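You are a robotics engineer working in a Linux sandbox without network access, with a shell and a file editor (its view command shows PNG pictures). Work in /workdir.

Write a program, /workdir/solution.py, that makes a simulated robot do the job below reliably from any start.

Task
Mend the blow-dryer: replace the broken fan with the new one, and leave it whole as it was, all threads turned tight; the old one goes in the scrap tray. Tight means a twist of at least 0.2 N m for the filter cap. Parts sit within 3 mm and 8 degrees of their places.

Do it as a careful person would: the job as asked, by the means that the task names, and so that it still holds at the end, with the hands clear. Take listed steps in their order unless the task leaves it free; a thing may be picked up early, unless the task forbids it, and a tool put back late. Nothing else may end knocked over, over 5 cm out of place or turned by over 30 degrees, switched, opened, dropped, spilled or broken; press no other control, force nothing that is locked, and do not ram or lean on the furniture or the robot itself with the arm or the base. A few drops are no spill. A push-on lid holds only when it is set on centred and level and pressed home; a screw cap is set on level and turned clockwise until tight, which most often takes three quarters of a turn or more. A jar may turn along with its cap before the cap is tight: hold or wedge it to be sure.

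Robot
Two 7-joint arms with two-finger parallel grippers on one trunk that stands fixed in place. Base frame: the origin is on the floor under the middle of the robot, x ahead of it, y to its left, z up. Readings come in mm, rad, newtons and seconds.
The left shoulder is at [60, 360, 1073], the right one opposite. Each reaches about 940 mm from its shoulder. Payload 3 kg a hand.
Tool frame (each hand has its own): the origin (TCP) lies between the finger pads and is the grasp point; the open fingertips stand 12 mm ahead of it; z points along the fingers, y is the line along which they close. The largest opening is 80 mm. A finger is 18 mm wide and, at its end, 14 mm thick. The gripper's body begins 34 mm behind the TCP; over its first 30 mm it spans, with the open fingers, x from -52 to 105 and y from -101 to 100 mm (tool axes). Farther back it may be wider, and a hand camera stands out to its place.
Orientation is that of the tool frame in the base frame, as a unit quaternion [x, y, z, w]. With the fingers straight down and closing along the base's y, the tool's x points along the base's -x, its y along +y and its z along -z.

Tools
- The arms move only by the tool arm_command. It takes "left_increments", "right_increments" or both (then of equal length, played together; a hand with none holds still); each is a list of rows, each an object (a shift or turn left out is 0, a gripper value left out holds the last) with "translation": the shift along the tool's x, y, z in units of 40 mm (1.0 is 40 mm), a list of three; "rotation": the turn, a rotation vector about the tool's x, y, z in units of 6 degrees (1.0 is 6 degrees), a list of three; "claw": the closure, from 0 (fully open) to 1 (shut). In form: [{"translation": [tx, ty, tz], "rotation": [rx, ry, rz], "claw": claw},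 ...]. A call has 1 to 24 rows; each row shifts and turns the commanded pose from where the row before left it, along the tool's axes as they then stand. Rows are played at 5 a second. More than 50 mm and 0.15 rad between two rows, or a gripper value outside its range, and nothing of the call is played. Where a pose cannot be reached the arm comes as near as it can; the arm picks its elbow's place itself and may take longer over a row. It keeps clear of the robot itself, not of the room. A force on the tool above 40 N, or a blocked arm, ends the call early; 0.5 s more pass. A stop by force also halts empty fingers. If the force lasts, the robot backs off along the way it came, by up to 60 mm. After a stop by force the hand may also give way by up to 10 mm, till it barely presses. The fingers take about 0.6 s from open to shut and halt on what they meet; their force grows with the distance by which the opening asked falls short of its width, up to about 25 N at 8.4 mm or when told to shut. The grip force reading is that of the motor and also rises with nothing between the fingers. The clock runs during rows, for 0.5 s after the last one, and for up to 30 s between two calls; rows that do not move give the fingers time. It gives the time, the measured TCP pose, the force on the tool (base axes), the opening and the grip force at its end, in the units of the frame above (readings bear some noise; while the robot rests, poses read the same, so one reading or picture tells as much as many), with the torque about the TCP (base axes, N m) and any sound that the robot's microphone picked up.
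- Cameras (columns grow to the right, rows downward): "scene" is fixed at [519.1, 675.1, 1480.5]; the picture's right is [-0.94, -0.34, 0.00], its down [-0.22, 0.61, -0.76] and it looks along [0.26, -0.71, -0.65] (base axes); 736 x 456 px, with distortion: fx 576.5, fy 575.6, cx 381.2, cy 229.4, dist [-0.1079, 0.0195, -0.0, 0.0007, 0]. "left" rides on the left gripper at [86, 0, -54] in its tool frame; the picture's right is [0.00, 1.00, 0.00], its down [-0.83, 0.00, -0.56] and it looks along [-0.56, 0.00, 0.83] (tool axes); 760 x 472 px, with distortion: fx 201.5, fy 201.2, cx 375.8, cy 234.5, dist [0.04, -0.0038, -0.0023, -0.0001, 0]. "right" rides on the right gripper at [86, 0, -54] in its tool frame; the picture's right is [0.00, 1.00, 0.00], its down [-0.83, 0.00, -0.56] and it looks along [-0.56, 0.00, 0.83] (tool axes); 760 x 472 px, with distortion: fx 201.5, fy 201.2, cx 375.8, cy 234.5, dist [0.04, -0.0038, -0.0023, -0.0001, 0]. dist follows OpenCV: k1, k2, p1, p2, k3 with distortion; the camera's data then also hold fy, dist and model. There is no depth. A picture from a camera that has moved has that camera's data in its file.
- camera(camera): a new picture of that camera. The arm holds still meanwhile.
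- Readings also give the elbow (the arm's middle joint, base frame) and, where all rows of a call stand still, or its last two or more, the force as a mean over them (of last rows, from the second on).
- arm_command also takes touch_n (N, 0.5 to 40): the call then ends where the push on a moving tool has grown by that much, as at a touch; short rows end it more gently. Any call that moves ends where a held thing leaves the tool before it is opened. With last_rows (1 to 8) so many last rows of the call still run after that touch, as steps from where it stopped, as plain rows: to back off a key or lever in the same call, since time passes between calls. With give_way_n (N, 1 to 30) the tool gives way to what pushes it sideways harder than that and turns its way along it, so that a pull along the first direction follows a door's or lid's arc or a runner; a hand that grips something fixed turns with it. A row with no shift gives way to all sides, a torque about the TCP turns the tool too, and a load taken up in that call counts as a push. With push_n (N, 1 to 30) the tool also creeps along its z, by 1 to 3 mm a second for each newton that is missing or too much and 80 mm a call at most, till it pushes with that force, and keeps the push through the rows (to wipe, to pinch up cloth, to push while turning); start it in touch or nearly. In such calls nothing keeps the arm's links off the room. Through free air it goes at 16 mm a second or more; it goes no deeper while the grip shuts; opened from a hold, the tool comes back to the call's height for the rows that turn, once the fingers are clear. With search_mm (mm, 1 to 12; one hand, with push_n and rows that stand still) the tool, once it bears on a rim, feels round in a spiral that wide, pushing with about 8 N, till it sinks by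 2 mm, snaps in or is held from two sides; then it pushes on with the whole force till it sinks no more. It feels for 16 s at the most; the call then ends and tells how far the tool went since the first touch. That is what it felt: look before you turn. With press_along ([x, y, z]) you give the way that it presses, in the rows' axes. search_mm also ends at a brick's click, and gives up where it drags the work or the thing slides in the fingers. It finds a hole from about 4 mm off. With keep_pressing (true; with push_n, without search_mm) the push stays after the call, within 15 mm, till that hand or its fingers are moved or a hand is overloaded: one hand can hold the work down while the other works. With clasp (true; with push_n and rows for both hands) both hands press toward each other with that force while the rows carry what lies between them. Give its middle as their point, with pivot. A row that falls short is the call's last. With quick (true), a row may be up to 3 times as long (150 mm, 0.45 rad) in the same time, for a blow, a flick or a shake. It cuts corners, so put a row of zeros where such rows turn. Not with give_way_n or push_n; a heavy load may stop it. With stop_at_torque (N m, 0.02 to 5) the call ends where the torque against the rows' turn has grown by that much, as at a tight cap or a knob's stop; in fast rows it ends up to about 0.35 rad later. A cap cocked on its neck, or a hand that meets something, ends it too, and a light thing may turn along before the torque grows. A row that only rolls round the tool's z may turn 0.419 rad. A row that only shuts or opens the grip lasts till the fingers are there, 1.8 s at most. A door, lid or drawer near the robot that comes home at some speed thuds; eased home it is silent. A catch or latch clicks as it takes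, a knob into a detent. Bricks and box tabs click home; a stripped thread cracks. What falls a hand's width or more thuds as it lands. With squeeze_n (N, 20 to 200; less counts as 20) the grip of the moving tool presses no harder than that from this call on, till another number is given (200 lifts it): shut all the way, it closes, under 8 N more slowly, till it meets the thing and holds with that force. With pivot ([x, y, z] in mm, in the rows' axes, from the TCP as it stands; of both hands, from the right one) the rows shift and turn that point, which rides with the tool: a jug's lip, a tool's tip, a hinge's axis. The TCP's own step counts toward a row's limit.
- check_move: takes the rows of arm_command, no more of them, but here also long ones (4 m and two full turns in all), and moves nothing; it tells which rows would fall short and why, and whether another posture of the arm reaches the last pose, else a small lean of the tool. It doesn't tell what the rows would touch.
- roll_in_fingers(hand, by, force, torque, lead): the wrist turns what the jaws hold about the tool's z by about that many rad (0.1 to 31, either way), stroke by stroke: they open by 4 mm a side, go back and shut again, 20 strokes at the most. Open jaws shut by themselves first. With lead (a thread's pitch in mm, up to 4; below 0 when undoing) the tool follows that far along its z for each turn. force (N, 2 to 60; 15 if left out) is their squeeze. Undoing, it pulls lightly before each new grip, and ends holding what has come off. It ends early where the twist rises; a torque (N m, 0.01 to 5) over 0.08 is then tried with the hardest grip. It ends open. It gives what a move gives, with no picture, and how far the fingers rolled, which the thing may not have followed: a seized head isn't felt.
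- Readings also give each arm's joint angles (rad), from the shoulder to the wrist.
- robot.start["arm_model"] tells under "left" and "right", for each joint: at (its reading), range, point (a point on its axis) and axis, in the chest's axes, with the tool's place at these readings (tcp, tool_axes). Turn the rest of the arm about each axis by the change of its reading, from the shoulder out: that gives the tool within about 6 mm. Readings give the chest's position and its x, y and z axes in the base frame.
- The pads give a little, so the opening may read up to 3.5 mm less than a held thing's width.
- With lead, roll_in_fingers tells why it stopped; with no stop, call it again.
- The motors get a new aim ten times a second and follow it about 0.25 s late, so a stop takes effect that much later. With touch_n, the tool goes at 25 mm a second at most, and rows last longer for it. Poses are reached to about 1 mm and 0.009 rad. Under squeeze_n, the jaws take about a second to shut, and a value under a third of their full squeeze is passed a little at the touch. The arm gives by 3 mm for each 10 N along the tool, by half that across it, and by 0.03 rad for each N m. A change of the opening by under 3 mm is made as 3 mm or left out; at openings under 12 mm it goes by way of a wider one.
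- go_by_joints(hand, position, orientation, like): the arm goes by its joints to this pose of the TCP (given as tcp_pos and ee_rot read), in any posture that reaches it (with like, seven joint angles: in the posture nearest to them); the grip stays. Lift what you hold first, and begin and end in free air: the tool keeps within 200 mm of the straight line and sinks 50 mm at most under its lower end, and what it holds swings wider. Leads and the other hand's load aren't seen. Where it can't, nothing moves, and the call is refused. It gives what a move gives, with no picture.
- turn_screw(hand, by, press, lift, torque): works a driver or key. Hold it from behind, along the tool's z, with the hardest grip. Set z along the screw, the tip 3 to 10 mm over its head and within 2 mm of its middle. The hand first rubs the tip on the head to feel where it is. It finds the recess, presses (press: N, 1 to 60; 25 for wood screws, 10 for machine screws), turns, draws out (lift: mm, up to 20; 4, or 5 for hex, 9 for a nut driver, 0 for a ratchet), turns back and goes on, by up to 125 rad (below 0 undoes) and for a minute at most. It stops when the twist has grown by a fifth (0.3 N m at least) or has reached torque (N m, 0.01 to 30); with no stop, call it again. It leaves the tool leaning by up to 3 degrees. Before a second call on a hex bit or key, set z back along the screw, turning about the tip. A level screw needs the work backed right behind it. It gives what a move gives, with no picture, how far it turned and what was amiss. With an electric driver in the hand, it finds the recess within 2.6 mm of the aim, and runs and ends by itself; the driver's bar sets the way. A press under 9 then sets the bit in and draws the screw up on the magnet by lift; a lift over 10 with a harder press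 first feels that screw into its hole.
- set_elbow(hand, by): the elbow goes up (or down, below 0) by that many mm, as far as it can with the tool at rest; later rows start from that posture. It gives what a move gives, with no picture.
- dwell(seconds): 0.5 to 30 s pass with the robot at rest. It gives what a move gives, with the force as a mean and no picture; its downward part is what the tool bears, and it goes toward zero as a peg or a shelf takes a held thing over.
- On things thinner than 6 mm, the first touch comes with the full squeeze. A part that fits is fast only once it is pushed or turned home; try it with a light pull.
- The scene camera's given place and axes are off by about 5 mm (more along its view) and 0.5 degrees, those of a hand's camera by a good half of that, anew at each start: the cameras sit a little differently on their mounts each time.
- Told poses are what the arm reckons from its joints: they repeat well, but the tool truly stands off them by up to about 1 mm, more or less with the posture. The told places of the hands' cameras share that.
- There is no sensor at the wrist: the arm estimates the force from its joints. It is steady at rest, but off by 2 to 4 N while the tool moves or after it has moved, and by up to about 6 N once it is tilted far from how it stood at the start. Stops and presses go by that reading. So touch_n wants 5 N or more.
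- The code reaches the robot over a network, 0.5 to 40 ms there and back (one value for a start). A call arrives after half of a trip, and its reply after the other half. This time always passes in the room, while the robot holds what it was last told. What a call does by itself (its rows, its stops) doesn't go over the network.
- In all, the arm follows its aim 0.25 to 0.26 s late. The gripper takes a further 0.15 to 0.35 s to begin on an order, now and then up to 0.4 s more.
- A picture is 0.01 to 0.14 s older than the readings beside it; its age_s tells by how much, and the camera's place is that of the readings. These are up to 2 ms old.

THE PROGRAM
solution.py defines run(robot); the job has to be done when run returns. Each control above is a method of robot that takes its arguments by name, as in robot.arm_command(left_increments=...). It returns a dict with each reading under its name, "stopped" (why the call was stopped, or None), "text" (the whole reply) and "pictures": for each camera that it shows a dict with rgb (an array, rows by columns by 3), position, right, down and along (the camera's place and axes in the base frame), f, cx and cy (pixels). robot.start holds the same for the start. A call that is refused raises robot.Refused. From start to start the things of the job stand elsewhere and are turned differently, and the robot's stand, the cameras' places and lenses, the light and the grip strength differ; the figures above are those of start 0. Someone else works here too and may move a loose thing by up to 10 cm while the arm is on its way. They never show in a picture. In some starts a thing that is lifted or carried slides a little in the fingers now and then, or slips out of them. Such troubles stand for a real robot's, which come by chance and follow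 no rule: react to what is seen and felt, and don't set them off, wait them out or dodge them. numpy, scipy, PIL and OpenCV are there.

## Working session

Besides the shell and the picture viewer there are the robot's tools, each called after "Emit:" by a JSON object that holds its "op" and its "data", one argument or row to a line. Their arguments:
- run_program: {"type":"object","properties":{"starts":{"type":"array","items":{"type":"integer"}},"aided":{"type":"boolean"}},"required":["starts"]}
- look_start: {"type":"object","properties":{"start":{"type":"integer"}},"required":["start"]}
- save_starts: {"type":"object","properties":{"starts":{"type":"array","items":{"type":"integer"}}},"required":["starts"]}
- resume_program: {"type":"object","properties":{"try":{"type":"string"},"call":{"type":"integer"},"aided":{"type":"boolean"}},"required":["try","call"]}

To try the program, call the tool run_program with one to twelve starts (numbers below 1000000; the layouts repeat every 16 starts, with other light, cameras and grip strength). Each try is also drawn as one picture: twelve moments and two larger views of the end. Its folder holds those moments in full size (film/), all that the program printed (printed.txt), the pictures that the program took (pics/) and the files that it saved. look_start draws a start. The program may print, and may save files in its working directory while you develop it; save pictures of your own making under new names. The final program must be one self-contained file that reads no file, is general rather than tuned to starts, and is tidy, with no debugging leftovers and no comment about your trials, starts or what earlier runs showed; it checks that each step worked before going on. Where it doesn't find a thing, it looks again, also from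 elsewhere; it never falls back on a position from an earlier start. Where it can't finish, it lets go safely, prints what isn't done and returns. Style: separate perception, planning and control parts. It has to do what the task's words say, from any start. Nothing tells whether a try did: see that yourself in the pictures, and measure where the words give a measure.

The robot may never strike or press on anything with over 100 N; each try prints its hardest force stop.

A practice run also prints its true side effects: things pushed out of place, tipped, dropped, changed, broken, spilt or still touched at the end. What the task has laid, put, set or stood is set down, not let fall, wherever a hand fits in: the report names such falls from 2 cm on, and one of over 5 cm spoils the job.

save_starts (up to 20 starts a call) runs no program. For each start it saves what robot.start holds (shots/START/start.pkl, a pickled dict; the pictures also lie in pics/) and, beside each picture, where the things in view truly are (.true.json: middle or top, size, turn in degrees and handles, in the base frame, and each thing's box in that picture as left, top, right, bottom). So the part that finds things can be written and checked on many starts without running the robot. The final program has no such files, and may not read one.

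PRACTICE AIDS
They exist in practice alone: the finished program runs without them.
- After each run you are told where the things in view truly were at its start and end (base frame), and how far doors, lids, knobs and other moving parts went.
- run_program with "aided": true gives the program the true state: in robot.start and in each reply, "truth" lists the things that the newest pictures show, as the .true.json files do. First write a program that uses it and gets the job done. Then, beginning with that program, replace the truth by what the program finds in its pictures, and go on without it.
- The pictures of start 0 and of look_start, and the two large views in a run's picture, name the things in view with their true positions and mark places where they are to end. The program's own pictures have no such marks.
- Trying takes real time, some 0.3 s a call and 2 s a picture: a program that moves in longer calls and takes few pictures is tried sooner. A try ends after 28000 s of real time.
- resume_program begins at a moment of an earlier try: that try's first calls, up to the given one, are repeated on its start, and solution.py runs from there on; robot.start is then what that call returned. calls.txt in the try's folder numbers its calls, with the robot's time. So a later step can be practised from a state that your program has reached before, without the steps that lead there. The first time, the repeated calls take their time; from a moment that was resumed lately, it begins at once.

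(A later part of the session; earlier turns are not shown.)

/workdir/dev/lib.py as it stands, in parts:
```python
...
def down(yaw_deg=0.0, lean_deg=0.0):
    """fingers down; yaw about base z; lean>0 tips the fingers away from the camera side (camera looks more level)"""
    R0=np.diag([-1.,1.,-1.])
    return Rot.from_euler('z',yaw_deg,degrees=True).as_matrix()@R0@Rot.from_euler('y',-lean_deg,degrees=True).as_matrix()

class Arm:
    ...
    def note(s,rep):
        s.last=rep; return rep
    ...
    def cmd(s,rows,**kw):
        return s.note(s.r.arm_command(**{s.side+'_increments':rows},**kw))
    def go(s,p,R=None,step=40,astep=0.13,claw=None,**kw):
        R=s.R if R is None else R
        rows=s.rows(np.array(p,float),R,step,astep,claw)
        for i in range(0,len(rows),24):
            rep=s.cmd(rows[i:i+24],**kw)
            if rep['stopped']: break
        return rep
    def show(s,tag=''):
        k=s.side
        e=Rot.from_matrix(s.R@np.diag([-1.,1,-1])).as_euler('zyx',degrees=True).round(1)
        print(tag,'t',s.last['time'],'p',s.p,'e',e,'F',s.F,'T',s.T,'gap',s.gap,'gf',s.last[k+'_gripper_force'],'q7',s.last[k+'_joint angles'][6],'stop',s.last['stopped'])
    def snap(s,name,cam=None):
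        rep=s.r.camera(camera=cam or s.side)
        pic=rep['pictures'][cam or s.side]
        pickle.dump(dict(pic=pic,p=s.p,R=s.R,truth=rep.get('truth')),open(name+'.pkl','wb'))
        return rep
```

Emit:
{"op": "run_program", "data": {
  "starts": [0],
  "aided": true
}}

```text
start 0: the program ran to its end; ended at 12 s after 15 calls; force stops 0; side effects: none; picture: runs/003_start0/film.png
truly, at the start (base frame, mm): new fan middle [661.0, 149.0, 752.0], turned -91.0 degrees; filter cap middle [778.0, 112.0, 884.0], turned -25.0 degrees; scrap tray top [808.0, -18.0, 744.0], turned -90.0 degrees; cord inlet middle [646.0, 355.0, 750.0], turned -90.0 degrees; little pot middle [663.0, -156.0, 753.0], turned -90.0 degrees; capacitor middle [638.0, 435.0, 750.0], turned -90.0 degrees; little pot middle [663.0, -236.0, 753.0], turned -90.0 degrees; little funnel middle [753.0, -116.0, 762.0], turned -90.0 degrees; square lotion bottle middle [758.0, -183.0, 779.0], turned -82.0 degrees; switch block middle [646.0, 506.0, 750.0], turned -90.0 degrees
truly, at the end (base frame, mm): new fan middle [661.0, 149.0, 752.0], turned -91.0 degrees; filter cap middle [778.0, 112.0, 884.0], turned -25.0 degrees; scrap tray top [808.0, -18.0, 744.0], turned -90.0 degrees; blow-dryer body middle [800.0, 158.0, 813.0], turned -25.0 degrees; cord inlet middle [646.0, 355.0, 750.0], turned -90.0 degrees; scrap tray middle [808.0, -18.0, 753.0], turned -90.0 degrees; dryer repair leaflet middle [985.0, 125.0, 873.0], turned -91.0 degrees; little funnel middle [753.0, -116.0, 762.0], turned -90.0 degrees; top shell middle [780.0, 398.0, 763.0], turned -90.0 degrees; capacitor middle [638.0, 435.0, 750.0], turned -90.0 degrees; little pot middle [663.0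, -156.0, 753.0], turned -90.0 degrees; square shampoo bottle middle [838.0, -116.0, 779.0], turned -82.0 degrees; little pot middle [663.0, -236.0, 753.0], turned -90.0 degrees; square lotion bottle middle [758.0, -183.0, 779.0], turned -82.0 degrees; switch block middle [646.0, 506.0, 750.0], turned -90.0 degrees; cold shot button middle [716.0, 506.0, 750.0], turned -90.0 degrees
joint angles', 'right_elbow', 'chest position', 'chest axes', 'truth', 'pictures', 'arm_model']
 t 2.5 p [ 758.    92.3 1020.8] e [  0.3 -14.7   0.3] F [-1.1  0.2  2. ] T [-0.24  0.05 -0.12] gap 80.0 gf 0.0 q7 0.524 stop None
['stopped', 'text', 'time', 'left_tcp_pos', 'left_ee_rot', 'left_wrist_force', 'left_torque', 'left_finger_gap', 'left_gripper_force', 'left_joint angles', 'left_elbow', 'right_tcp_pos', 'right_ee_rot', 'right_wrist_force', 'right_torque', 'right_finger_gap', 'right_gripper_force', 'right_joint angles', 'right_elbow', "left joints allow a turn about the tool's z of", 'chest position', 'chest axes', 'truth', 'pictures']
time: 2.5
left_tcp_pos: [758.0, 92.3, 1020.8]
left_ee_rot: [-0.002, 0.992, 0.002, 0.128]
left_wrist_force: [-1.1, 0.2, 2.0]
left_torque: [-0.24, 0.05, -0.12]
left_finger_gap: 80.0
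left_gripper_force: 0.0
left_joint angles: [0.244, 0.552, 0.176, 1.492, -0.25, 0.881, 0.524]
left_elbow: [284.0, 288.9, 1300.1]
right_tcp_pos: [519.3, -125.5, 1107.5]
right_ee_rot: [0.001, 1.0, 0.0, 0.001]
right_wrist_force: [-0.7, 0.3, -0.1]
right_torque: [-0.08, -0.22, 0.08]
right_finger_gap: 80.0
right_gripper_force: 0.1
right_joint angles: [0.37, -0.12, 0.098, 2.114, 0.012, 1.147, 0.464]
right_elbow: [96.7, -337.1, 1397.0]
left joints allow a turn about the tool's z of: [4.538, -1.745]
chest position: [-0.1, -0.0, 1073.0]
chest axes: [[1.0, 0.0, 0.0002], [0.0, 1.0, -0.0002], [-0.0002, 0.0002, 1.0]]
dict_keys([])
taken
['stopped', 'text', 'taken', 'truth', 'pictures']
 t 3.6 p [808.2  91.7 999.1] e [ -0.1 -25.3  -0. ] F [-0.4 -0.4  0.8] T [-0.11  0.03  0.02] gap 80.0 gf 0.0 q7 0.581 stop None
 t 4.9 p [777.7 112.2 979.9] e [-0.3  0.  -0.1] F [ 0.5 -1.6  0.7] T [0.   0.06 0.04] gap 80.0 gf 0.0 q7 0.394 stop None
 t 5.8 p [778.3 111.6 930.1] e [ 0.3 -0.1 -0.1] F [-2.   0.1  2.1] T [-0.06 -0.13  0.14] gap 80.0 gf 0.0 q7 0.408 stop None
 t 6.8 p [778.1 112.  979.4] e [-0.2  0.  -0. ] F [-0.7  0.   1.8] T [-0.13  0.04  0.02] gap 80.0 gf 0.1 q7 0.393 stop None
 t 8.3 p [660.5 149.4 981.5] e [0.3 0.1 0.1] F [-0.1 -1.2  1.4] T [-0.02 -0.16 -0.05] gap 80.0 gf 0.1 q7 0.405 stop None
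 t 9.8 p [641.3 148.4 849.6] e [-0.5 -0.   0.1] F [-1.3  0.6  1.8] T [-0.23 -0.1   0.01] gap 80.0 gf 0.0 q7 0.443 stop None
 t 10.7 p [661.1 148.7 790.4] e [ 0.1  0.  -0. ] F [-0.9 -0.2  1.2] T [-0.19 -0.07  0.06] gap 80.0 gf 0.1 q7 0.454 stop None
 t 12.4 p [661.2 150.9 999.1] e [ 0.1 -0.  -0.2] F [-0.1 -1.   0.3] T [ 0.08  0.07 -0.02] gap 80.0 gf 0.1 q7 0.387 stop None
```

```bash
cd /workdir; ls -R runs/003_start0; cat runs/003_start0/calls.txt; cat > dev/view.py <<'E'
import sys,pickle,cv2,numpy as np
# usage: view.py out scale x0 y0 x1 y1 cols files...
out=sys.argv[1]; sc=float(sys.argv[2]); x0,y0,x1,y1=map(int,sys.argv[3:7]); cols=int(sys.argv[7])
ims=[]
for f in sys.argv[8:]:
    im=pickle.load(open(f,'rb'))['pic']['rgb'][:,:,::-1] if f.endswith('pkl') else cv2.imread(f)
    im=cv2.resize(im[y0:y1,x0:x1],None,fx=sc,fy=sc,interpolation=cv2.INTER_CUBIC)
    cv2.putText(im,'/'.join(f.split('/')[1:]).replace('pics/','')[-28:],(3,14),0,0.45,(0,255,255),1)
    ims.append(im)
while len(ims)%cols: ims.append(np.zeros_like(ims[0]))
cv2.imwrite(out,np.vstack([np.hstack(ims[i:i+cols]) for i in range(0,len(ims),cols)]))
E
d=runs/003_start0; python3 dev/view.py dev/v.png 1 0 0 760 472 2 $d/board.pkl $d/board2.pkl $d/cap1.pkl $d/cap2.pkl $d/fan1.pkl $d/fan2.pkl
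```

```text
runs/003_start0:
board.pkl
board2.pkl
calls.txt
cap1.pkl
cap2.pkl
fan1.pkl
fan2.pkl
film
film.png
pics
printed.txt
solution.py

runs/003_start0/film:
00_0s.png
01_0s.png
02_6s.png
03_6s.png
04_6s.png
05_6s.png
06_12s.png
07_12s.png
08_12s.png
09_12s.png
10_12s.png
11_12s.png

runs/003_start0/pics:
000_left.json
000_left.png
000_right.json
000_right.png
000_scene.json
000_scene.png
002_left.json
002_left.png
004_left.json
004_left.png
006_left.json
006_left.png
009_left.json
009_left.png
013_left.json
013_left.png
015_left.json
015_left.png
1 2.5 s arm_command
2 2.5 s camera
3 3.6 s arm_command
4 3.6 s camera
5 4.9 s arm_command
6 4.9 s camera
7 5.8 s arm_command
8 5.8 s camera
9 6.8 s arm_command
10 8.3 s arm_command
11 9.8 s arm_command
12 9.8 s camera
13 10.7 s arm_command
14 10.7 s camera
15 12.4 s arm_command
```

View /workdir/dev/v.png

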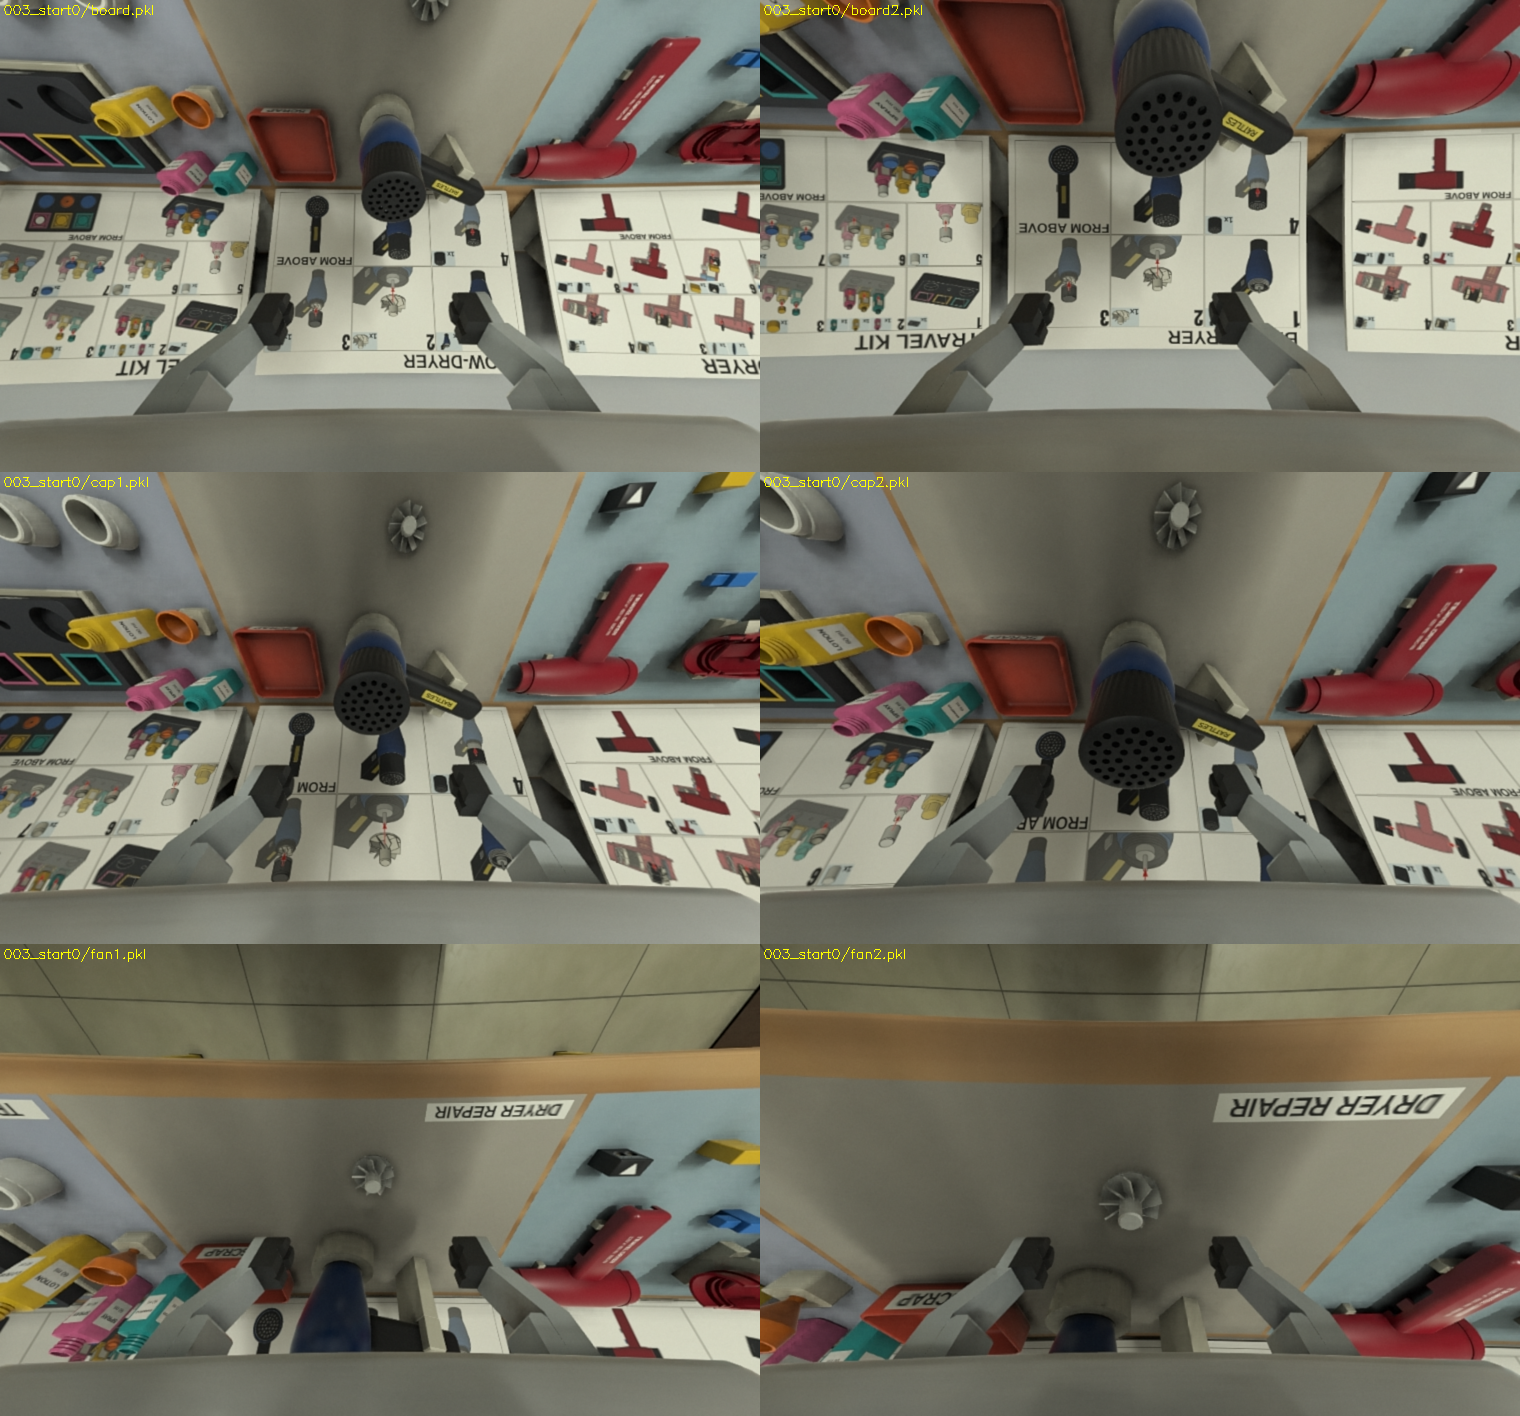

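```bash
cd /workdir; python3 - <<'E'
import pickle,cv2,numpy as np
a=pickle.load(open('runs/003_start0/board2.pkl','rb'))['pic']['rgb'][130:360,240:560][::-1,::-1,::-1]
b=pickle.load(open('shots/1/start.pkl','rb'))['pictures']['scene']['rgb'][90:380,420:690,::-1]
c=pickle.load(open('runs/003_start0/cap1.pkl','rb'))['pic']['rgb'][230:420,230:550][::-1,::-1,::-1]
a=cv2.resize(a,None,fx=2.5,fy=2.5,interpolation=cv2.INTER_CUBIC);c=cv2.resize(c,None,fx=2.5,fy=2.5,interpolation=cv2.INTER_CUBIC)
l=np.vstack([a,c]); b=cv2.resize(b,(int(270*l.shape[0]/290),l.shape[0]),interpolation=cv2.INTER_CUBIC)
cv2.imwrite('dev/v.png',np.hstack([l,b]))
E
```

```text
(no output)
```

View /workdir/dev/v.png

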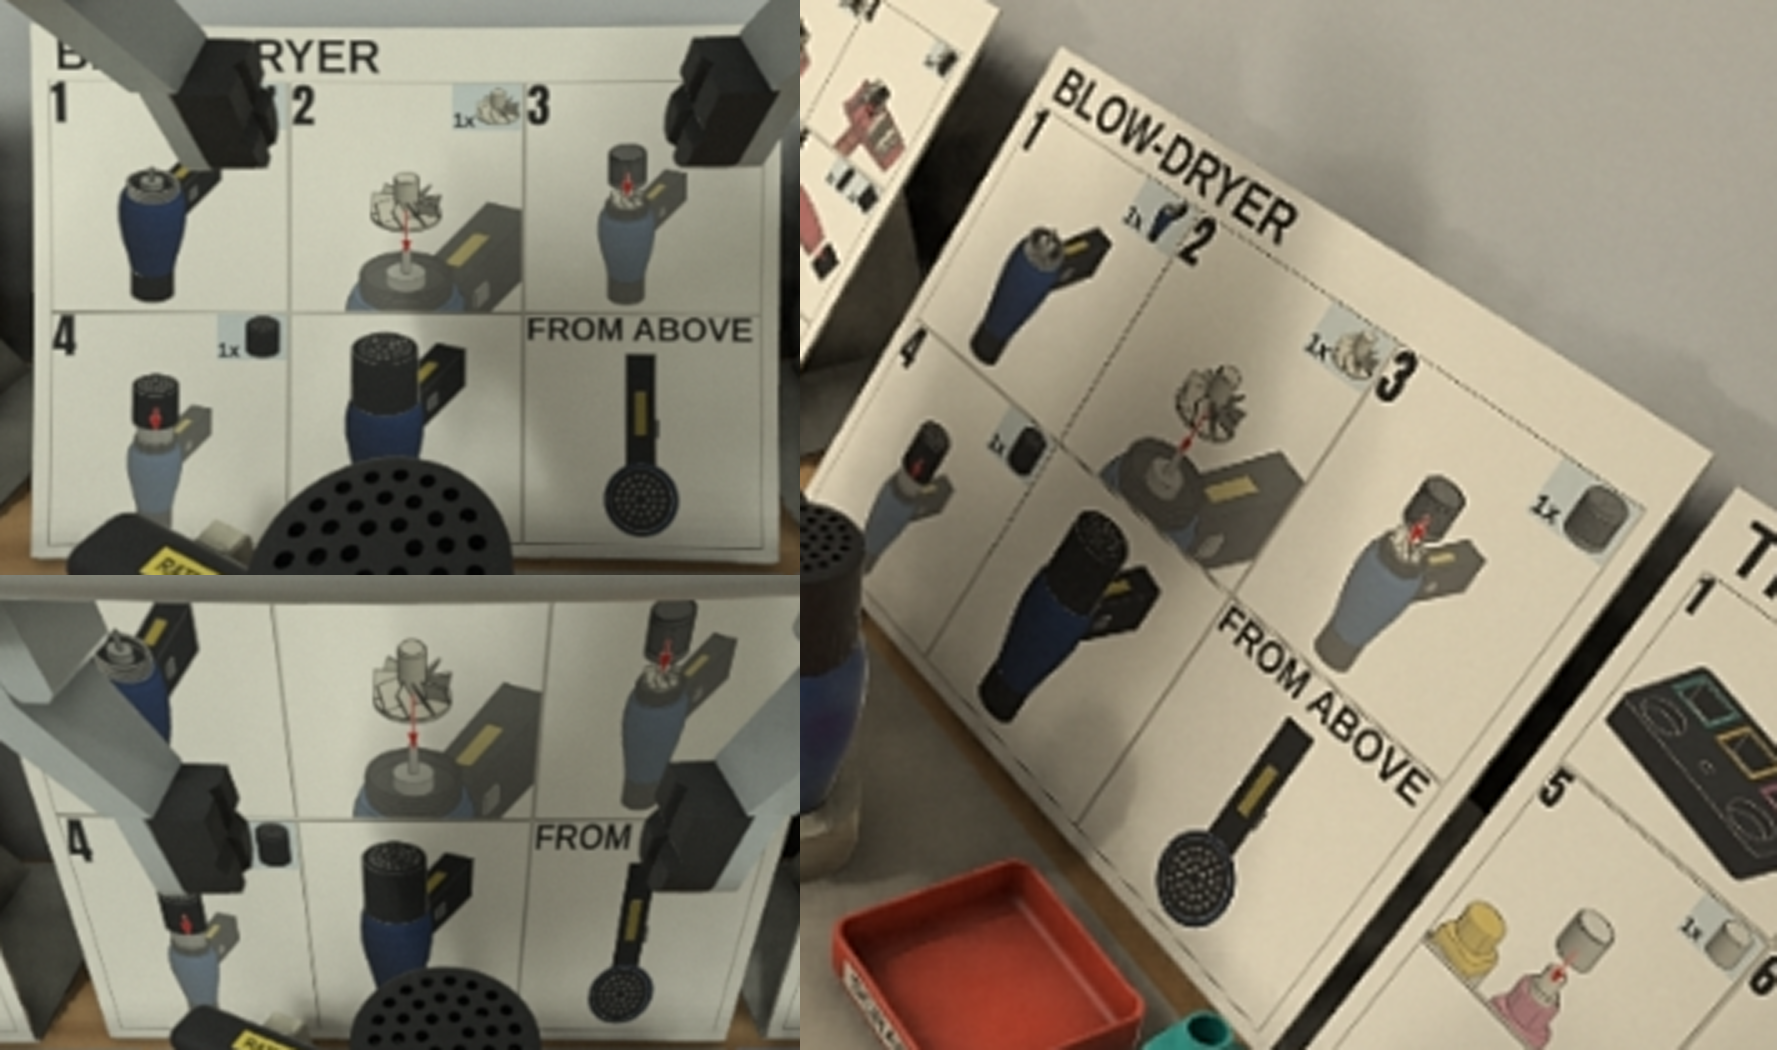

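```bash
cd /workdir; cat >> dev/lib.py <<'E'
def truth(rep,keys=('fan','filter','blow','screen','scrap','guard')):
    for t in rep.get('truth',[]):
        if any(k in t['name'] for k in keys): print('     ',{k:v for k,v in t.items() if k!='box'})
def extra(rep):
    print('   |',[l for l in rep['text'].split('\n') if not l.startswith(('left_','right_','chest','time'))])
E
cat > dev/x2.py <<'E'
def run(robot):
    L=Arm(robot,'left')
    T={t['name']:t for t in robot.start['truth']}
    cap=np.array(T['filter cap']['centre']); fan=np.array(T['new fan']['centre'])
    L.go([cap[0],cap[1],960],down(-60)); L.show()
    L.go([cap[0],cap[1],895],down(-60),step=20); L.show()
    rep=L.cmd([{'claw':1.0}]); L.show('grip'); extra(rep)
    rep=L.cmd([{},{},{}]); L.show('grip'); extra(rep)
    for i in range(3):
        rep=L.cmd([{'rotation':[0,0,-0.5]}]); L.show('turn'); extra(rep)
    truth(L.snap('a'))
    for i in range(6):
        rep=L.cmd([{'rotation':[0,0,-1]}]*4); L.show('turn'); extra(rep)
    truth(L.snap('b'))
E
cat dev/lib.py dev/x2.py > solution.py
```

```text
(no output)
```

Emit:
{"op": "run_program", "data": {
  "starts": [0],
  "aided": true
}}

```text
start 0: the program ran to its end; ended at 18 s after 15 calls; force stops 0; side effects: sd cover is still touched; picture: runs/004_start0/film.png
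truly, at the start (base frame, mm): new fan middle [661.0, 149.0, 752.0], turned -91.0 degrees; filter cap middle [778.0, 112.0, 884.0], turned -25.0 degrees; scrap tray top [808.0, -18.0, 744.0], turned -90.0 degrees; cord inlet middle [646.0, 355.0, 750.0], turned -90.0 degrees; little pot middle [663.0, -156.0, 753.0], turned -90.0 degrees; capacitor middle [638.0, 435.0, 750.0], turned -90.0 degrees; little pot middle [663.0, -236.0, 753.0], turned -90.0 degrees; little funnel middle [753.0, -116.0, 762.0], turned -90.0 degrees; square lotion bottle middle [758.0, -183.0, 779.0], turned -82.0 degrees; switch block middle [646.0, 506.0, 750.0], turned -90.0 degrees
truly, at the end (base frame, mm): new fan middle [661.0, 149.0, 752.0], turned -91.0 degrees; filter cap middle [778.0, 113.0, 886.0], turned 128.0 degrees; scrap tray top [808.0, -18.0, 744.0], turned -90.0 degrees; blow-dryer body middle [800.0, 159.0, 813.0], turned -25.0 degrees; scrap tray middle [808.0, -18.0, 753.0], turned -90.0 degrees; dryer repair leaflet middle [985.0, 125.0, 873.0], turned -91.0 degrees; little funnel middle [753.0, -116.0, 762.0], turned -90.0 degrees; square shampoo bottle middle [838.0, -116.0, 779.0], turned -82.0 degrees; cord inlet middle [646.0, 355.0, 750.0], turned -90.0 degrees; square lotion bottle middle [758.0, -183.0, 779.0], turned -82.0 degrees; top shell middle [780.0, 398.0, 763.0], turned -90.0 degrees; square spray bottle middle [838.0, -183.0, 779.0], turned -82.0 degrees; little pot middle [663.0, -156.0, 753.0], turned -90.0 degrees; capacitor middle [638.0, 435.0, 750.0], turned -90.0 degrees; little pot middle [663.0, -236.0, 753.0], turned -90.0 degrees; cold shot button middle [716.0, 506.0, 750.0], turned -90.0 degrees
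.0], 'yaw': -91.0, 'tilt': 0, 'foot_top_z': [740.0, 764.0]}
      {'name': 'filter cap', 'centre': [779.0, 111.0, 884.0], 'size': [59.0, 59.0, 52.0], 'yaw': -17.0, 'tilt': 0, 'foot_top_z': [858.0, 910.0]}
      {'name': 'scrap tray', 'top': [808.0, -18.0, 744.0], 'size': [94.0, 94.0], 'yaw': -90.0}
      {'name': 'blow-dryer body', 'centre': [800.0, 157.0, 813.0], 'size': [68.0, 170.0, 146.0], 'yaw': -24.0, 'tilt': 0, 'foot_top_z': [740.0, 886.0]}
      {'name': 'scrap tray', 'centre': [808.0, -18.0, 753.0], 'size': [100.0, 100.0, 26.0], 'yaw': -90.0, 'tilt': 0, 'foot_top_z': [740.0, 766.0]}
turn t 11.8 p [777.6 111.7 896.4] e [-27.2  -0.    0.1] F [-1.3 -2.6  4.4] T [ 0.   -0.22 -0.05] gap 57.8 gf 25.3 q7 -0.112 stop None
   | ["left joints allow a turn about the tool's z of: [3.84, -2.443]"]
turn t 13.1 p [777.3 111.3 896.3] e [-3.1 -0.1  0.1] F [-1.4 -1.7  6.2] T [ 0.03 -0.06 -0.19] gap 57.8 gf 25.0 q7 0.283 stop None
   | ["left joints allow a turn about the tool's z of: [4.189, -1.92]"]
turn t 14.4 p [777.8 111.4 896.5] e [21.2  0.   0.1] F [-0.5 -0.2  5.9] T [-0.08 -0.08 -0.06] gap 57.8 gf 24.8 q7 0.677 stop None
   | ["left joints allow a turn about the tool's z of: [4.712, -1.571]"]
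turn t 15.8 p [777.2 111.4 896.8] e [44.9 -0.1 -0.1] F [ 0.  -1.9  6.2] T [ 0.15  0.18 -0.02] gap 57.8 gf 24.9 q7 1.063 stop None
   | ["left joints allow a turn about the tool's z of: [5.061, -1.222]"]
turn t 17.1 p [777.5 111.2 897.2] e [69.2 -0.1 -0.2] F [ 0.1 -0.5  5. ] T [-0.19  0.07  0.05] gap 57.8 gf 24.6 q7 1.459 stop None
   | ["left joints allow a turn about the tool's z of: [5.411, -0.698]"]
turn t 18.4 p [777.7 111.3 897.5] e [93.  -0.2 -0.2] F [-0.2 -0.8  5.6] T [-0.13 -0.09  0.12] gap 57.8 gf 24.7 q7 1.847 stop None
   | ["left joints allow a turn about the tool's z of: [5.934, -0.349]"]
      {'name': 'new fan', 'centre': [661.0, 149.0, 752.0], 'size': [39.0, 39.0, 24.0], 'yaw': -91.0, 'tilt': 0, 'foot_top_z': [740.0, 764.0]}
      {'name': 'filter cap', 'centre': [778.0, 113.0, 886.0], 'size': [59.0, 59.0, 52.0], 'yaw': 128.0, 'tilt': 1, 'foot_top_z': [859.0, 912.0]}
      {'name': 'scrap tray', 'top': [808.0, -18.0, 744.0], 'size': [94.0, 94.0], 'yaw': -90.0}
      {'name': 'blow-dryer body', 'centre': [800.0, 159.0, 813.0], 'size': [68.0, 170.0, 146.0], 'yaw': -25.0, 'tilt': 1, 'foot_top_z': [740.0, 887.0]}
      {'name': 'scrap tray', 'centre': [808.0, -18.0, 753.0], 'size': [100.0, 100.0, 26.0], 'yaw': -90.0, 'tilt': 0, 'foot_top_z': [740.0, 766.0]}
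```

```bash
cd /workdir; d=$(ls -d runs/* | tail -1); cat $d/printed.txt; python3 dev/view.py dev/v.png 1 0 0 760 472 2 $d/a.pkl $d/b.pkl
```

```text
 t 3.6 p [778.5 112.5 960. ] e [-60.   -0.1   0.1] F [-0.7 -0.5  1.3] T [-0.12 -0.06 -0.05] gap 80.0 gf 0.0 q7 -0.654 stop None
 t 4.9 p [777.6 112.6 895.8] e [-60.   -0.    0.3] F [-0.1 -1.   0.9] T [-0.17  0.04 -0.01] gap 80.0 gf 0.0 q7 -0.646 stop None
grip t 7.3 p [777.9 112.2 896.1] e [-60.    0.1   0.3] F [-0.9  0.1  3.2] T [-0.05  0.13  0.13] gap 57.8 gf 25.0 q7 -0.644 stop None
   | ["left joints allow a turn about the tool's z of: [3.142, -2.967]"]
grip t 8.4 p [777.9 112.1 896.1] e [-60.    0.1   0.3] F [-0.8  0.3  3.2] T [-0.06  0.11  0.12] gap 57.8 gf 24.6 q7 -0.644 stop None
   | ["left joints allow a turn about the tool's z of: [3.142, -2.967]"]
turn t 9.1 p [778.1 111.9 896.1] e [-57.7  -0.2   0.1] F [ 2.4 -0.6  2.1] T [ 0.07  0.1  -0.3 ] gap 57.8 gf 24.9 q7 -0.609 stop None
   | ["left joints allow a turn about the tool's z of: [3.316, -2.967]"]
turn t 9.8 p [778.  111.6 896.1] e [-54.6  -0.2   0.2] F [2.9 0.5 2.9] T [-0.03  0.15 -0.31] gap 57.8 gf 25.2 q7 -0.555 stop None
   | ["left joints allow a turn about the tool's z of: [3.316, -2.793]"]
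turn t 10.5 p [778.1 111.6 896.1] e [-51.4  -0.1   0.2] F [-0.3 -0.7  3.6] T [-0.22 -0.09 -0.25] gap 57.8 gf 24.8 q7 -0.506 stop None
   | ["left joints allow a turn about the tool's z of: [3.316, -2.793]"]
      {'name': 'new fan', 'centre': [661.0, 149.0, 752.0], 'size': [39.0, 39.0, 24.0], 'yaw': -91.0, 'tilt': 0, 'foot_top_z': [740.0, 764.0]}
      {'name': 'filter cap', 'centre': [779.0, 111.0, 884.0], 'size': [59.0, 59.0, 52.0], 'yaw': -17.0, 'tilt': 0, 'foot_top_z': [858.0, 910.0]}
      {'name': 'scrap tray', 'top': [808.0, -18.0, 744.0], 'size': [94.0, 94.0], 'yaw': -90.0}
      {'name': 'blow-dryer body', 'centre': [800.0, 157.0, 813.0], 'size': [68.0, 170.0, 146.0], 'yaw': -24.0, 'tilt': 0, 'foot_top_z': [740.0, 886.0]}
      {'name': 'scrap tray', 'centre': [808.0, -18.0, 753.0], 'size': [100.0, 100.0, 26.0], 'yaw': -90.0, 'tilt': 0, 'foot_top_z': [740.0, 766.0]}
turn t 11.8 p [777.6 111.7 896.4] e [-27.2  -0.    0.1] F [-1.3 -2.6  4.4] T [ 0.   -0.22 -0.05] gap 57.8 gf 25.3 q7 -0.112 stop None
   | ["left joints allow a turn about the tool's z of: [3.84, -2.443]"]
turn t 13.1 p [777.3 111.3 896.3] e [-3.1 -0.1  0.1] F [-1.4 -1.7  6.2] T [ 0.03 -0.06 -0.19] gap 57.8 gf 25.0 q7 0.283 stop None
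   | ["left joints allow a turn about the tool's z of: [4.189, -1.92]"]
turn t 14.4 p [777.8 111.4 896.5] e [21.2  0.   0.1] F [-0.5 -0.2  5.9] T [-0.08 -0.08 -0.06] gap 57.8 gf 24.8 q7 0.677 stop None
   | ["left joints allow a turn about the tool's z of: [4.712, -1.571]"]
turn t 15.8 p [777.2 111.4 896.8] e [44.9 -0.1 -0.1] F [ 0.  -1.9  6.2] T [ 0.15  0.18 -0.02] gap 57.8 gf 24.9 q7 1.063 stop None
   | ["left joints allow a turn about the tool's z of: [5.061, -1.222]"]
turn t 17.1 p [777.5 111.2 897.2] e [69.2 -0.1 -0.2] F [ 0.1 -0.5  5. ] T [-0.19  0.07  0.05] gap 57.8 gf 24.6 q7 1.459 stop None
   | ["left joints allow a turn about the tool's z of: [5.411, -0.698]"]
turn t 18.4 p [777.7 111.3 897.5] e [93.  -0.2 -0.2] F [-0.2 -0.8  5.6] T [-0.13 -0.09  0.12] gap 57.8 gf 24.7 q7 1.847 stop None
   | ["left joints allow a turn about the tool's z of: [5.934, -0.349]"]
      {'name': 'new fan', 'centre': [661.0, 149.0, 752.0], 'size': [39.0, 39.0, 24.0], 'yaw': -91.0, 'tilt': 0, 'foot_top_z': [740.0, 764.0]}
      {'name': 'filter cap', 'centre': [778.0, 113.0, 886.0], 'size': [59.0, 59.0, 52.0], 'yaw': 128.0, 'tilt': 1, 'foot_top_z': [859.0, 912.0]}
      {'name': 'scrap tray', 'top': [808.0, -18.0, 744.0], 'size': [94.0, 94.0], 'yaw': -90.0}
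      {'name': 'blow-dryer body', 'centre': [800.0, 159.0, 813.0], 'size': [68.0, 170.0, 146.0], 'yaw': -25.0, 'tilt': 1, 'foot_top_z': [740.0, 887.0]}
      {'name': 'scrap tray', 'centre': [808.0, -18.0, 753.0], 'size': [100.0, 100.0, 26.0], 'yaw': -90.0, 'tilt': 0, 'foot_top_z': [740.0, 766.0]}
```

```bash
cd /workdir; cat >> dev/lib.py <<'E'
def tr(rep,keys=('fan','filter','blow','screen','guard')):
    print('     ',' | '.join(f"{t['name'][:12]} {t['centre']} y{t['yaw']} t{t['tilt']} {t['foot_top_z']}" for t in rep.get('truth',[]) if any(k in t['name'] for k in keys) and 'centre' in t))
E
cat > dev/x2.py <<'E'
def run(robot):
    L=Arm(robot,'left')
    T={t['name']:t for t in robot.start['truth']}
    cap=np.array(T['filter cap']['centre']); fan=np.array(T['new fan']['centre'])
    L.go([cap[0],cap[1],960],down(-100)); L.go([cap[0],cap[1],960],down(-180)); L.show()
    L.go([cap[0],cap[1],895],down(-180),step=20); L.show()
    rep=L.cmd([{'claw':1.0}]); L.show('grip'); extra(rep)
    tr(L.snap('a'))
    for i in range(10):
        rep=L.cmd([{'rotation':[0,0,-1],'translation':[0,0,-3/60/40]}]*5); L.show('turn'); tr(rep)
    tr(L.snap('b'))
    for i in range(4):
        rep=L.cmd([{'translation':[0,0,-2/40]}]); L.show('lift'); tr(rep)
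    tr(L.snap('c'))
E
cat dev/lib.py dev/x2.py > solution.py
```

```text
(no output)
```

Emit:
{"op": "run_program", "data": {
  "starts": [0],
  "aided": true
}}

```text
start 0: the program ran to its end; ended at 29 s after 21 calls; force stops 0; side effects: sd cover is still touched; picture: runs/005_start0/film.png
truly, at the start (base frame, mm): new fan middle [661.0, 149.0, 752.0], turned -91.0 degrees; filter cap middle [778.0, 112.0, 884.0], turned -25.0 degrees; scrap tray top [808.0, -18.0, 744.0], turned -90.0 degrees; cord inlet middle [646.0, 355.0, 750.0], turned -90.0 degrees; little pot middle [663.0, -156.0, 753.0], turned -90.0 degrees; capacitor middle [638.0, 435.0, 750.0], turned -90.0 degrees; little pot middle [663.0, -236.0, 753.0], turned -90.0 degrees; little funnel middle [753.0, -116.0, 762.0], turned -90.0 degrees; square lotion bottle middle [758.0, -183.0, 779.0], turned -82.0 degrees; switch block middle [646.0, 506.0, 750.0], turned -90.0 degrees
truly, at the end (base frame, mm): new fan middle [661.0, 149.0, 752.0], turned -91.0 degrees; filter cap middle [778.0, 112.0, 897.0], turned -85.0 degrees; scrap tray top [808.0, -18.0, 744.0], turned -90.0 degrees; blow-dryer body middle [800.0, 158.0, 824.0], turned -25.0 degrees; scrap tray middle [808.0, -18.0, 753.0], turned -90.0 degrees; dryer repair leaflet middle [985.0, 125.0, 873.0], turned -91.0 degrees; little funnel middle [753.0, -116.0, 762.0], turned -90.0 degrees; square shampoo bottle middle [838.0, -116.0, 779.0], turned -82.0 degrees; cord inlet middle [646.0, 355.0, 750.0], turned -90.0 degrees; square lotion bottle middle [758.0, -183.0, 779.0], turned -82.0 degrees; top shell middle [780.0, 398.0, 763.0], turned -90.0 degrees; square spray bottle middle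 [838.0, -183.0, 779.0], turned -82.0 degrees; little pot middle [663.0, -156.0, 753.0], turned -90.0 degrees; capacitor middle [638.0, 435.0, 750.0], turned -90.0 degrees; little pot middle [663.0, -236.0, 753.0], turned -90.0 degrees; cold shot button middle [716.0, 506.0, 750.0], turned -90.0 degrees
[-0.06  0.27  0.06] gap 58.6 gf 24.8 q7 1.276 stop None
      new fan [661.0, 149.0, 752.0] y-91.0 t0 [740.0, 764.0] | filter cap [778.0, 111.0, 888.0] y-145.0 t0 [862.0, 914.0] | blow-dryer b [799.0, 157.0, 814.0] y-25.0 t0 [741.0, 888.0]
turn t 23.7 p [777.9 111.2 900.1] e [90.2  0.4 -0.2] F [-0.5 -0.5 -1.1] T [-0.01  0.02  0.08] gap 58.6 gf 25.2 q7 1.758 stop None
      new fan [661.0, 149.0, 752.0] y-91.0 t0 [740.0, 764.0] | filter cap [778.0, 111.0, 889.0] y-115.0 t0 [863.0, 915.0] | blow-dryer b [799.0, 157.0, 815.0] y-25.0 t0 [742.0, 889.0]
turn t 25.2 p [778.1 110.4 900.4] e [120.    0.4  -0.3] F [-1.2  0.8 -2.9] T [-0.16  0.02 -0.17] gap 58.6 gf 25.0 q7 2.073 stop None
      new fan [661.0, 149.0, 752.0] y-91.0 t0 [740.0, 764.0] | filter cap [779.0, 111.0, 889.0] y-85.0 t0 [863.0, 915.0] | blow-dryer b [800.0, 157.0, 815.0] y-25.0 t0 [742.0, 889.0]
      new fan [661.0, 149.0, 752.0] y-91.0 t0 [740.0, 764.0] | filter cap [779.0, 111.0, 889.0] y-85.0 t0 [863.0, 915.0] | blow-dryer b [800.0, 157.0, 815.0] y-25.0 t0 [742.0, 889.0]
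lift t 25.9 p [778.4 111.2 901.7] e [120.    0.5  -0.4] F [-0.7  0.1 -2.7] T [-0.21 -0.05  0.05] gap 58.6 gf 25.0 q7 2.073 stop None
      new fan [661.0, 149.0, 752.0] y-91.0 t0 [740.0, 764.0] | filter cap [779.0, 112.0, 891.0] y-85.0 t0 [865.0, 917.0] | blow-dryer b [800.0, 158.0, 817.0] y-25.0 t0 [744.0, 890.0]
lift t 26.6 p [778.5 111.2 903.4] e [120.    0.5  -0.4] F [-1.1  0.  -3. ] T [-0.23 -0.13 -0.21] gap 58.6 gf 25.1 q7 2.073 stop None
      new fan [661.0, 149.0, 752.0] y-91.0 t0 [740.0, 764.0] | filter cap [779.0, 112.0, 893.0] y-85.0 t0 [866.0, 919.0] | blow-dryer b [800.0, 158.0, 819.0] y-25.0 t0 [746.0, 892.0]
lift t 27.3 p [778.7 111.3 906.5] e [120.    0.5  -0.2] F [-1.  -0.4 -4.5] T [-0.08 -0.11 -0.26] gap 58.6 gf 25.4 q7 2.075 stop None
      new fan [661.0, 149.0, 752.0] y-91.0 t0 [740.0, 764.0] | filter cap [779.0, 112.0, 895.0] y-85.0 t0 [869.0, 922.0] | blow-dryer b [800.0, 158.0, 822.0] y-25.0 t0 [749.0, 895.0]
lift t 28.7 p [777.9 111.1 908.5] e [120.    0.2  -0.3] F [-0.9 -0.4 -2.9] T [-0.17  0.22 -0.05] gap 58.6 gf 25.0 q7 2.075 stop None
      new fan [661.0, 149.0, 752.0] y-91.0 t0 [740.0, 764.0] | filter cap [778.0, 112.0, 897.0] y-85.0 t0 [871.0, 924.0] | blow-dryer b [800.0, 158.0, 824.0] y-25.0 t0 [751.0, 897.0]
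      new fan [661.0, 149.0, 752.0] y-91.0 t0 [740.0, 764.0] | filter cap [778.0, 112.0, 897.0] y-85.0 t0 [871.0, 924.0] | blow-dryer b [800.0, 158.0, 824.0] y-25.0 t0 [751.0, 897.0]
```

```bash
cd /workdir; d=$(ls -d runs/* | tail -1); cat $d/printed.txt | sed 's/new fan[^|]*|//'; python3 dev/view.py dev/v.png 1 0 0 760 472 2 $d/a.pkl $d/c.pkl
```

```text
 t 6.2 p [777.  112.4 959.5] e [-180.    -0.3    0.2] F [-1.8  0.3  0.7] T [-0.1  -0.06 -0.13] gap 80.0 gf 0.0 q7 -2.662 stop None
 t 7.5 p [777.8 110.8 896.1] e [-1.799e+02  1.000e-01 -1.000e-01] F [-1.7 -0.1  1.8] T [-0.22 -0.13  0.07] gap 80.0 gf 0.1 q7 -2.648 stop None
grip t 9.3 p [777.9 111.2 895. ] e [-1.799e+02  1.000e-01 -2.000e-01] F [-1.7  0.2  1.3] T [-0.23 -0.15  0.02] gap 58.6 gf 24.8 q7 -2.649 stop None
   | ["left joints allow a turn about the tool's z of: [1.047, -5.061]"]
       filter cap [778.0, 112.0, 884.0] y-25.0 t0 [858.0, 910.0] | blow-dryer b [800.0, 158.0, 813.0] y-25.0 t0 [740.0, 886.0]
turn t 10.8 p [778.3 111.6 895.5] e [-1.499e+02  1.000e-01 -3.000e-01] F [-0.9 -1.7  1. ] T [-0.07 -0.1   0.02] gap 58.6 gf 25.3 q7 -2.159 stop None
       filter cap [779.0, 112.0, 885.0] y5.0 t0 [858.0, 911.0] | blow-dryer b [800.0, 158.0, 813.0] y-25.0 t0 [740.0, 886.0]
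turn t 13.0 p [778.  111.3 895.9] e [-120.1    0.2   -0.3] F [-0.1 -1.6 -0.1] T [-0.12  0.05  0.01] gap 58.6 gf 25.3 q7 -1.672 stop None
       filter cap [778.0, 112.0, 885.0] y35.0 t0 [859.0, 911.0] | blow-dryer b [799.0, 158.0, 813.0] y-25.0 t0 [740.0, 887.0]
turn t 14.6 p [778.2 110.7 896.9] e [-89.8  -0.   -0.2] F [-0.3 -0.3  0. ] T [-0.07 -0.14 -0.12] gap 58.6 gf 24.7 q7 -1.176 stop None
       filter cap [778.0, 111.0, 886.0] y65.0 t0 [860.0, 912.0] | blow-dryer b [799.0, 157.0, 814.0] y-25.0 t0 [740.0, 887.0]
turn t 16.1 p [778.4 111.3 896.9] e [-60.3   0.1  -0.2] F [-0.3 -1.6  1. ] T [ 0.29  0.06 -0.07] gap 58.6 gf 24.7 q7 -0.691 stop None
       filter cap [778.0, 112.0, 886.0] y95.0 t1 [860.0, 912.0] | blow-dryer b [799.0, 158.0, 813.0] y-25.0 t1 [739.0, 887.0]
turn t 17.6 p [778.1 111.6 897.3] e [-29.8  -0.1  -0.1] F [ 1.4  0.5 -2.8] T [ 0.03 -0.09  0.02] gap 58.6 gf 24.5 q7 -0.195 stop None
       filter cap [778.0, 112.0, 886.0] y125.0 t1 [860.0, 913.0] | blow-dryer b [799.0, 158.0, 813.0] y-25.0 t1 [740.0, 887.0]
turn t 19.1 p [778.3 111.4 897.8] e [ 0.   0.2 -0. ] F [ 0.  -0.6 -2.2] T [0.21 0.08 0.16] gap 58.6 gf 24.8 q7 0.293 stop None
       filter cap [778.0, 112.0, 887.0] y155.0 t0 [861.0, 913.0] | blow-dryer b [799.0, 158.0, 814.0] y-25.0 t0 [740.0, 888.0]
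turn t 20.6 p [778.4 111.4 898.1] e [29.9  0.2 -0.1] F [-1.2  1.7 -2.9] T [ 0.02 -0.05 -0.08] gap 58.6 gf 25.0 q7 0.782 stop None
       filter cap [778.0, 112.0, 887.0] y-175.0 t0 [861.0, 913.0] | blow-dryer b [799.0, 157.0, 814.0] y-25.0 t0 [740.0, 888.0]
turn t 22.1 p [777.9 111.4 898.8] e [60.1  0.3 -0. ] F [ 0.3  0.9 -1.3] T [-0.06  0.27  0.06] gap 58.6 gf 24.8 q7 1.276 stop None
       filter cap [778.0, 111.0, 888.0] y-145.0 t0 [862.0, 914.0] | blow-dryer b [799.0, 157.0, 814.0] y-25.0 t0 [741.0, 888.0]
turn t 23.7 p [777.9 111.2 900.1] e [90.2  0.4 -0.2] F [-0.5 -0.5 -1.1] T [-0.01  0.02  0.08] gap 58.6 gf 25.2 q7 1.758 stop None
       filter cap [778.0, 111.0, 889.0] y-115.0 t0 [863.0, 915.0] | blow-dryer b [799.0, 157.0, 815.0] y-25.0 t0 [742.0, 889.0]
turn t 25.2 p [778.1 110.4 900.4] e [120.    0.4  -0.3] F [-1.2  0.8 -2.9] T [-0.16  0.02 -0.17] gap 58.6 gf 25.0 q7 2.073 stop None
       filter cap [779.0, 111.0, 889.0] y-85.0 t0 [863.0, 915.0] | blow-dryer b [800.0, 157.0, 815.0] y-25.0 t0 [742.0, 889.0]
       filter cap [779.0, 111.0, 889.0] y-85.0 t0 [863.0, 915.0] | blow-dryer b [800.0, 157.0, 815.0] y-25.0 t0 [742.0, 889.0]
lift t 25.9 p [778.4 111.2 901.7] e [120.    0.5  -0.4] F [-0.7  0.1 -2.7] T [-0.21 -0.05  0.05] gap 58.6 gf 25.0 q7 2.073 stop None
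       filter cap [779.0, 112.0, 891.0] y-85.0 t0 [865.0, 917.0] | blow-dryer b [800.0, 158.0, 817.0] y-25.0 t0 [744.0, 890.0]
lift t 26.6 p [778.5 111.2 903.4] e [120.    0.5  -0.4] F [-1.1  0.  -3. ] T [-0.23 -0.13 -0.21] gap 58.6 gf 25.1 q7 2.073 stop None
       filter cap [779.0, 112.0, 893.0] y-85.0 t0 [866.0, 919.0] | blow-dryer b [800.0, 158.0, 819.0] y-25.0 t0 [746.0, 892.0]
lift t 27.3 p [778.7 111.3 906.5] e [120.    0.5  -0.2] F [-1.  -0.4 -4.5] T [-0.08 -0.11 -0.26] gap 58.6 gf 25.4 q7 2.075 stop None
       filter cap [779.0, 112.0, 895.0] y-85.0 t0 [869.0, 922.0] | blow-dryer b [800.0, 158.0, 822.0] y-25.0 t0 [749.0, 895.0]
lift t 28.7 p [777.9 111.1 908.5] e [120.    0.2  -0.3] F [-0.9 -0.4 -2.9] T [-0.17  0.22 -0.05] gap 58.6 gf 25.0 q7 2.075 stop None
       filter cap [778.0, 112.0, 897.0] y-85.0 t0 [871.0, 924.0] | blow-dryer b [800.0, 158.0, 824.0] y-25.0 t0 [751.0, 897.0]
       filter cap [778.0, 112.0, 897.0] y-85.0 t0 [871.0, 924.0] | blow-dryer b [800.0, 158.0, 824.0] y-25.0 t0 [751.0, 897.0]
```

```bash
cd /workdir; cat > dev/x2.py <<'E'
def run(robot):
    L=Arm(robot,'left')
    T={t['name']:t for t in robot.start['truth']}
    cap=np.array(T['filter cap']['centre']); fan=np.array(T['new fan']['centre'])
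    L.go([cap[0],cap[1],960],down(0)); L.show()
    L.go([cap[0],cap[1],895],down(0),step=20); L.show()
    tr(L.snap('a'))
    for i in range(3):
        rep=L.note(robot.roll_in_fingers(hand='left',by=-12,force=25,torque=0.8,lead=-3)); L.show('roll'); extra(rep); tr(rep)
        if L.gap<62: break
    tr(L.snap('b'))
    L.go([cap[0],cap[1],910],step=10); L.show(); tr(L.snap('c'))
E
cat dev/lib.py dev/x2.py > solution.py
```

```text
(no output)
```

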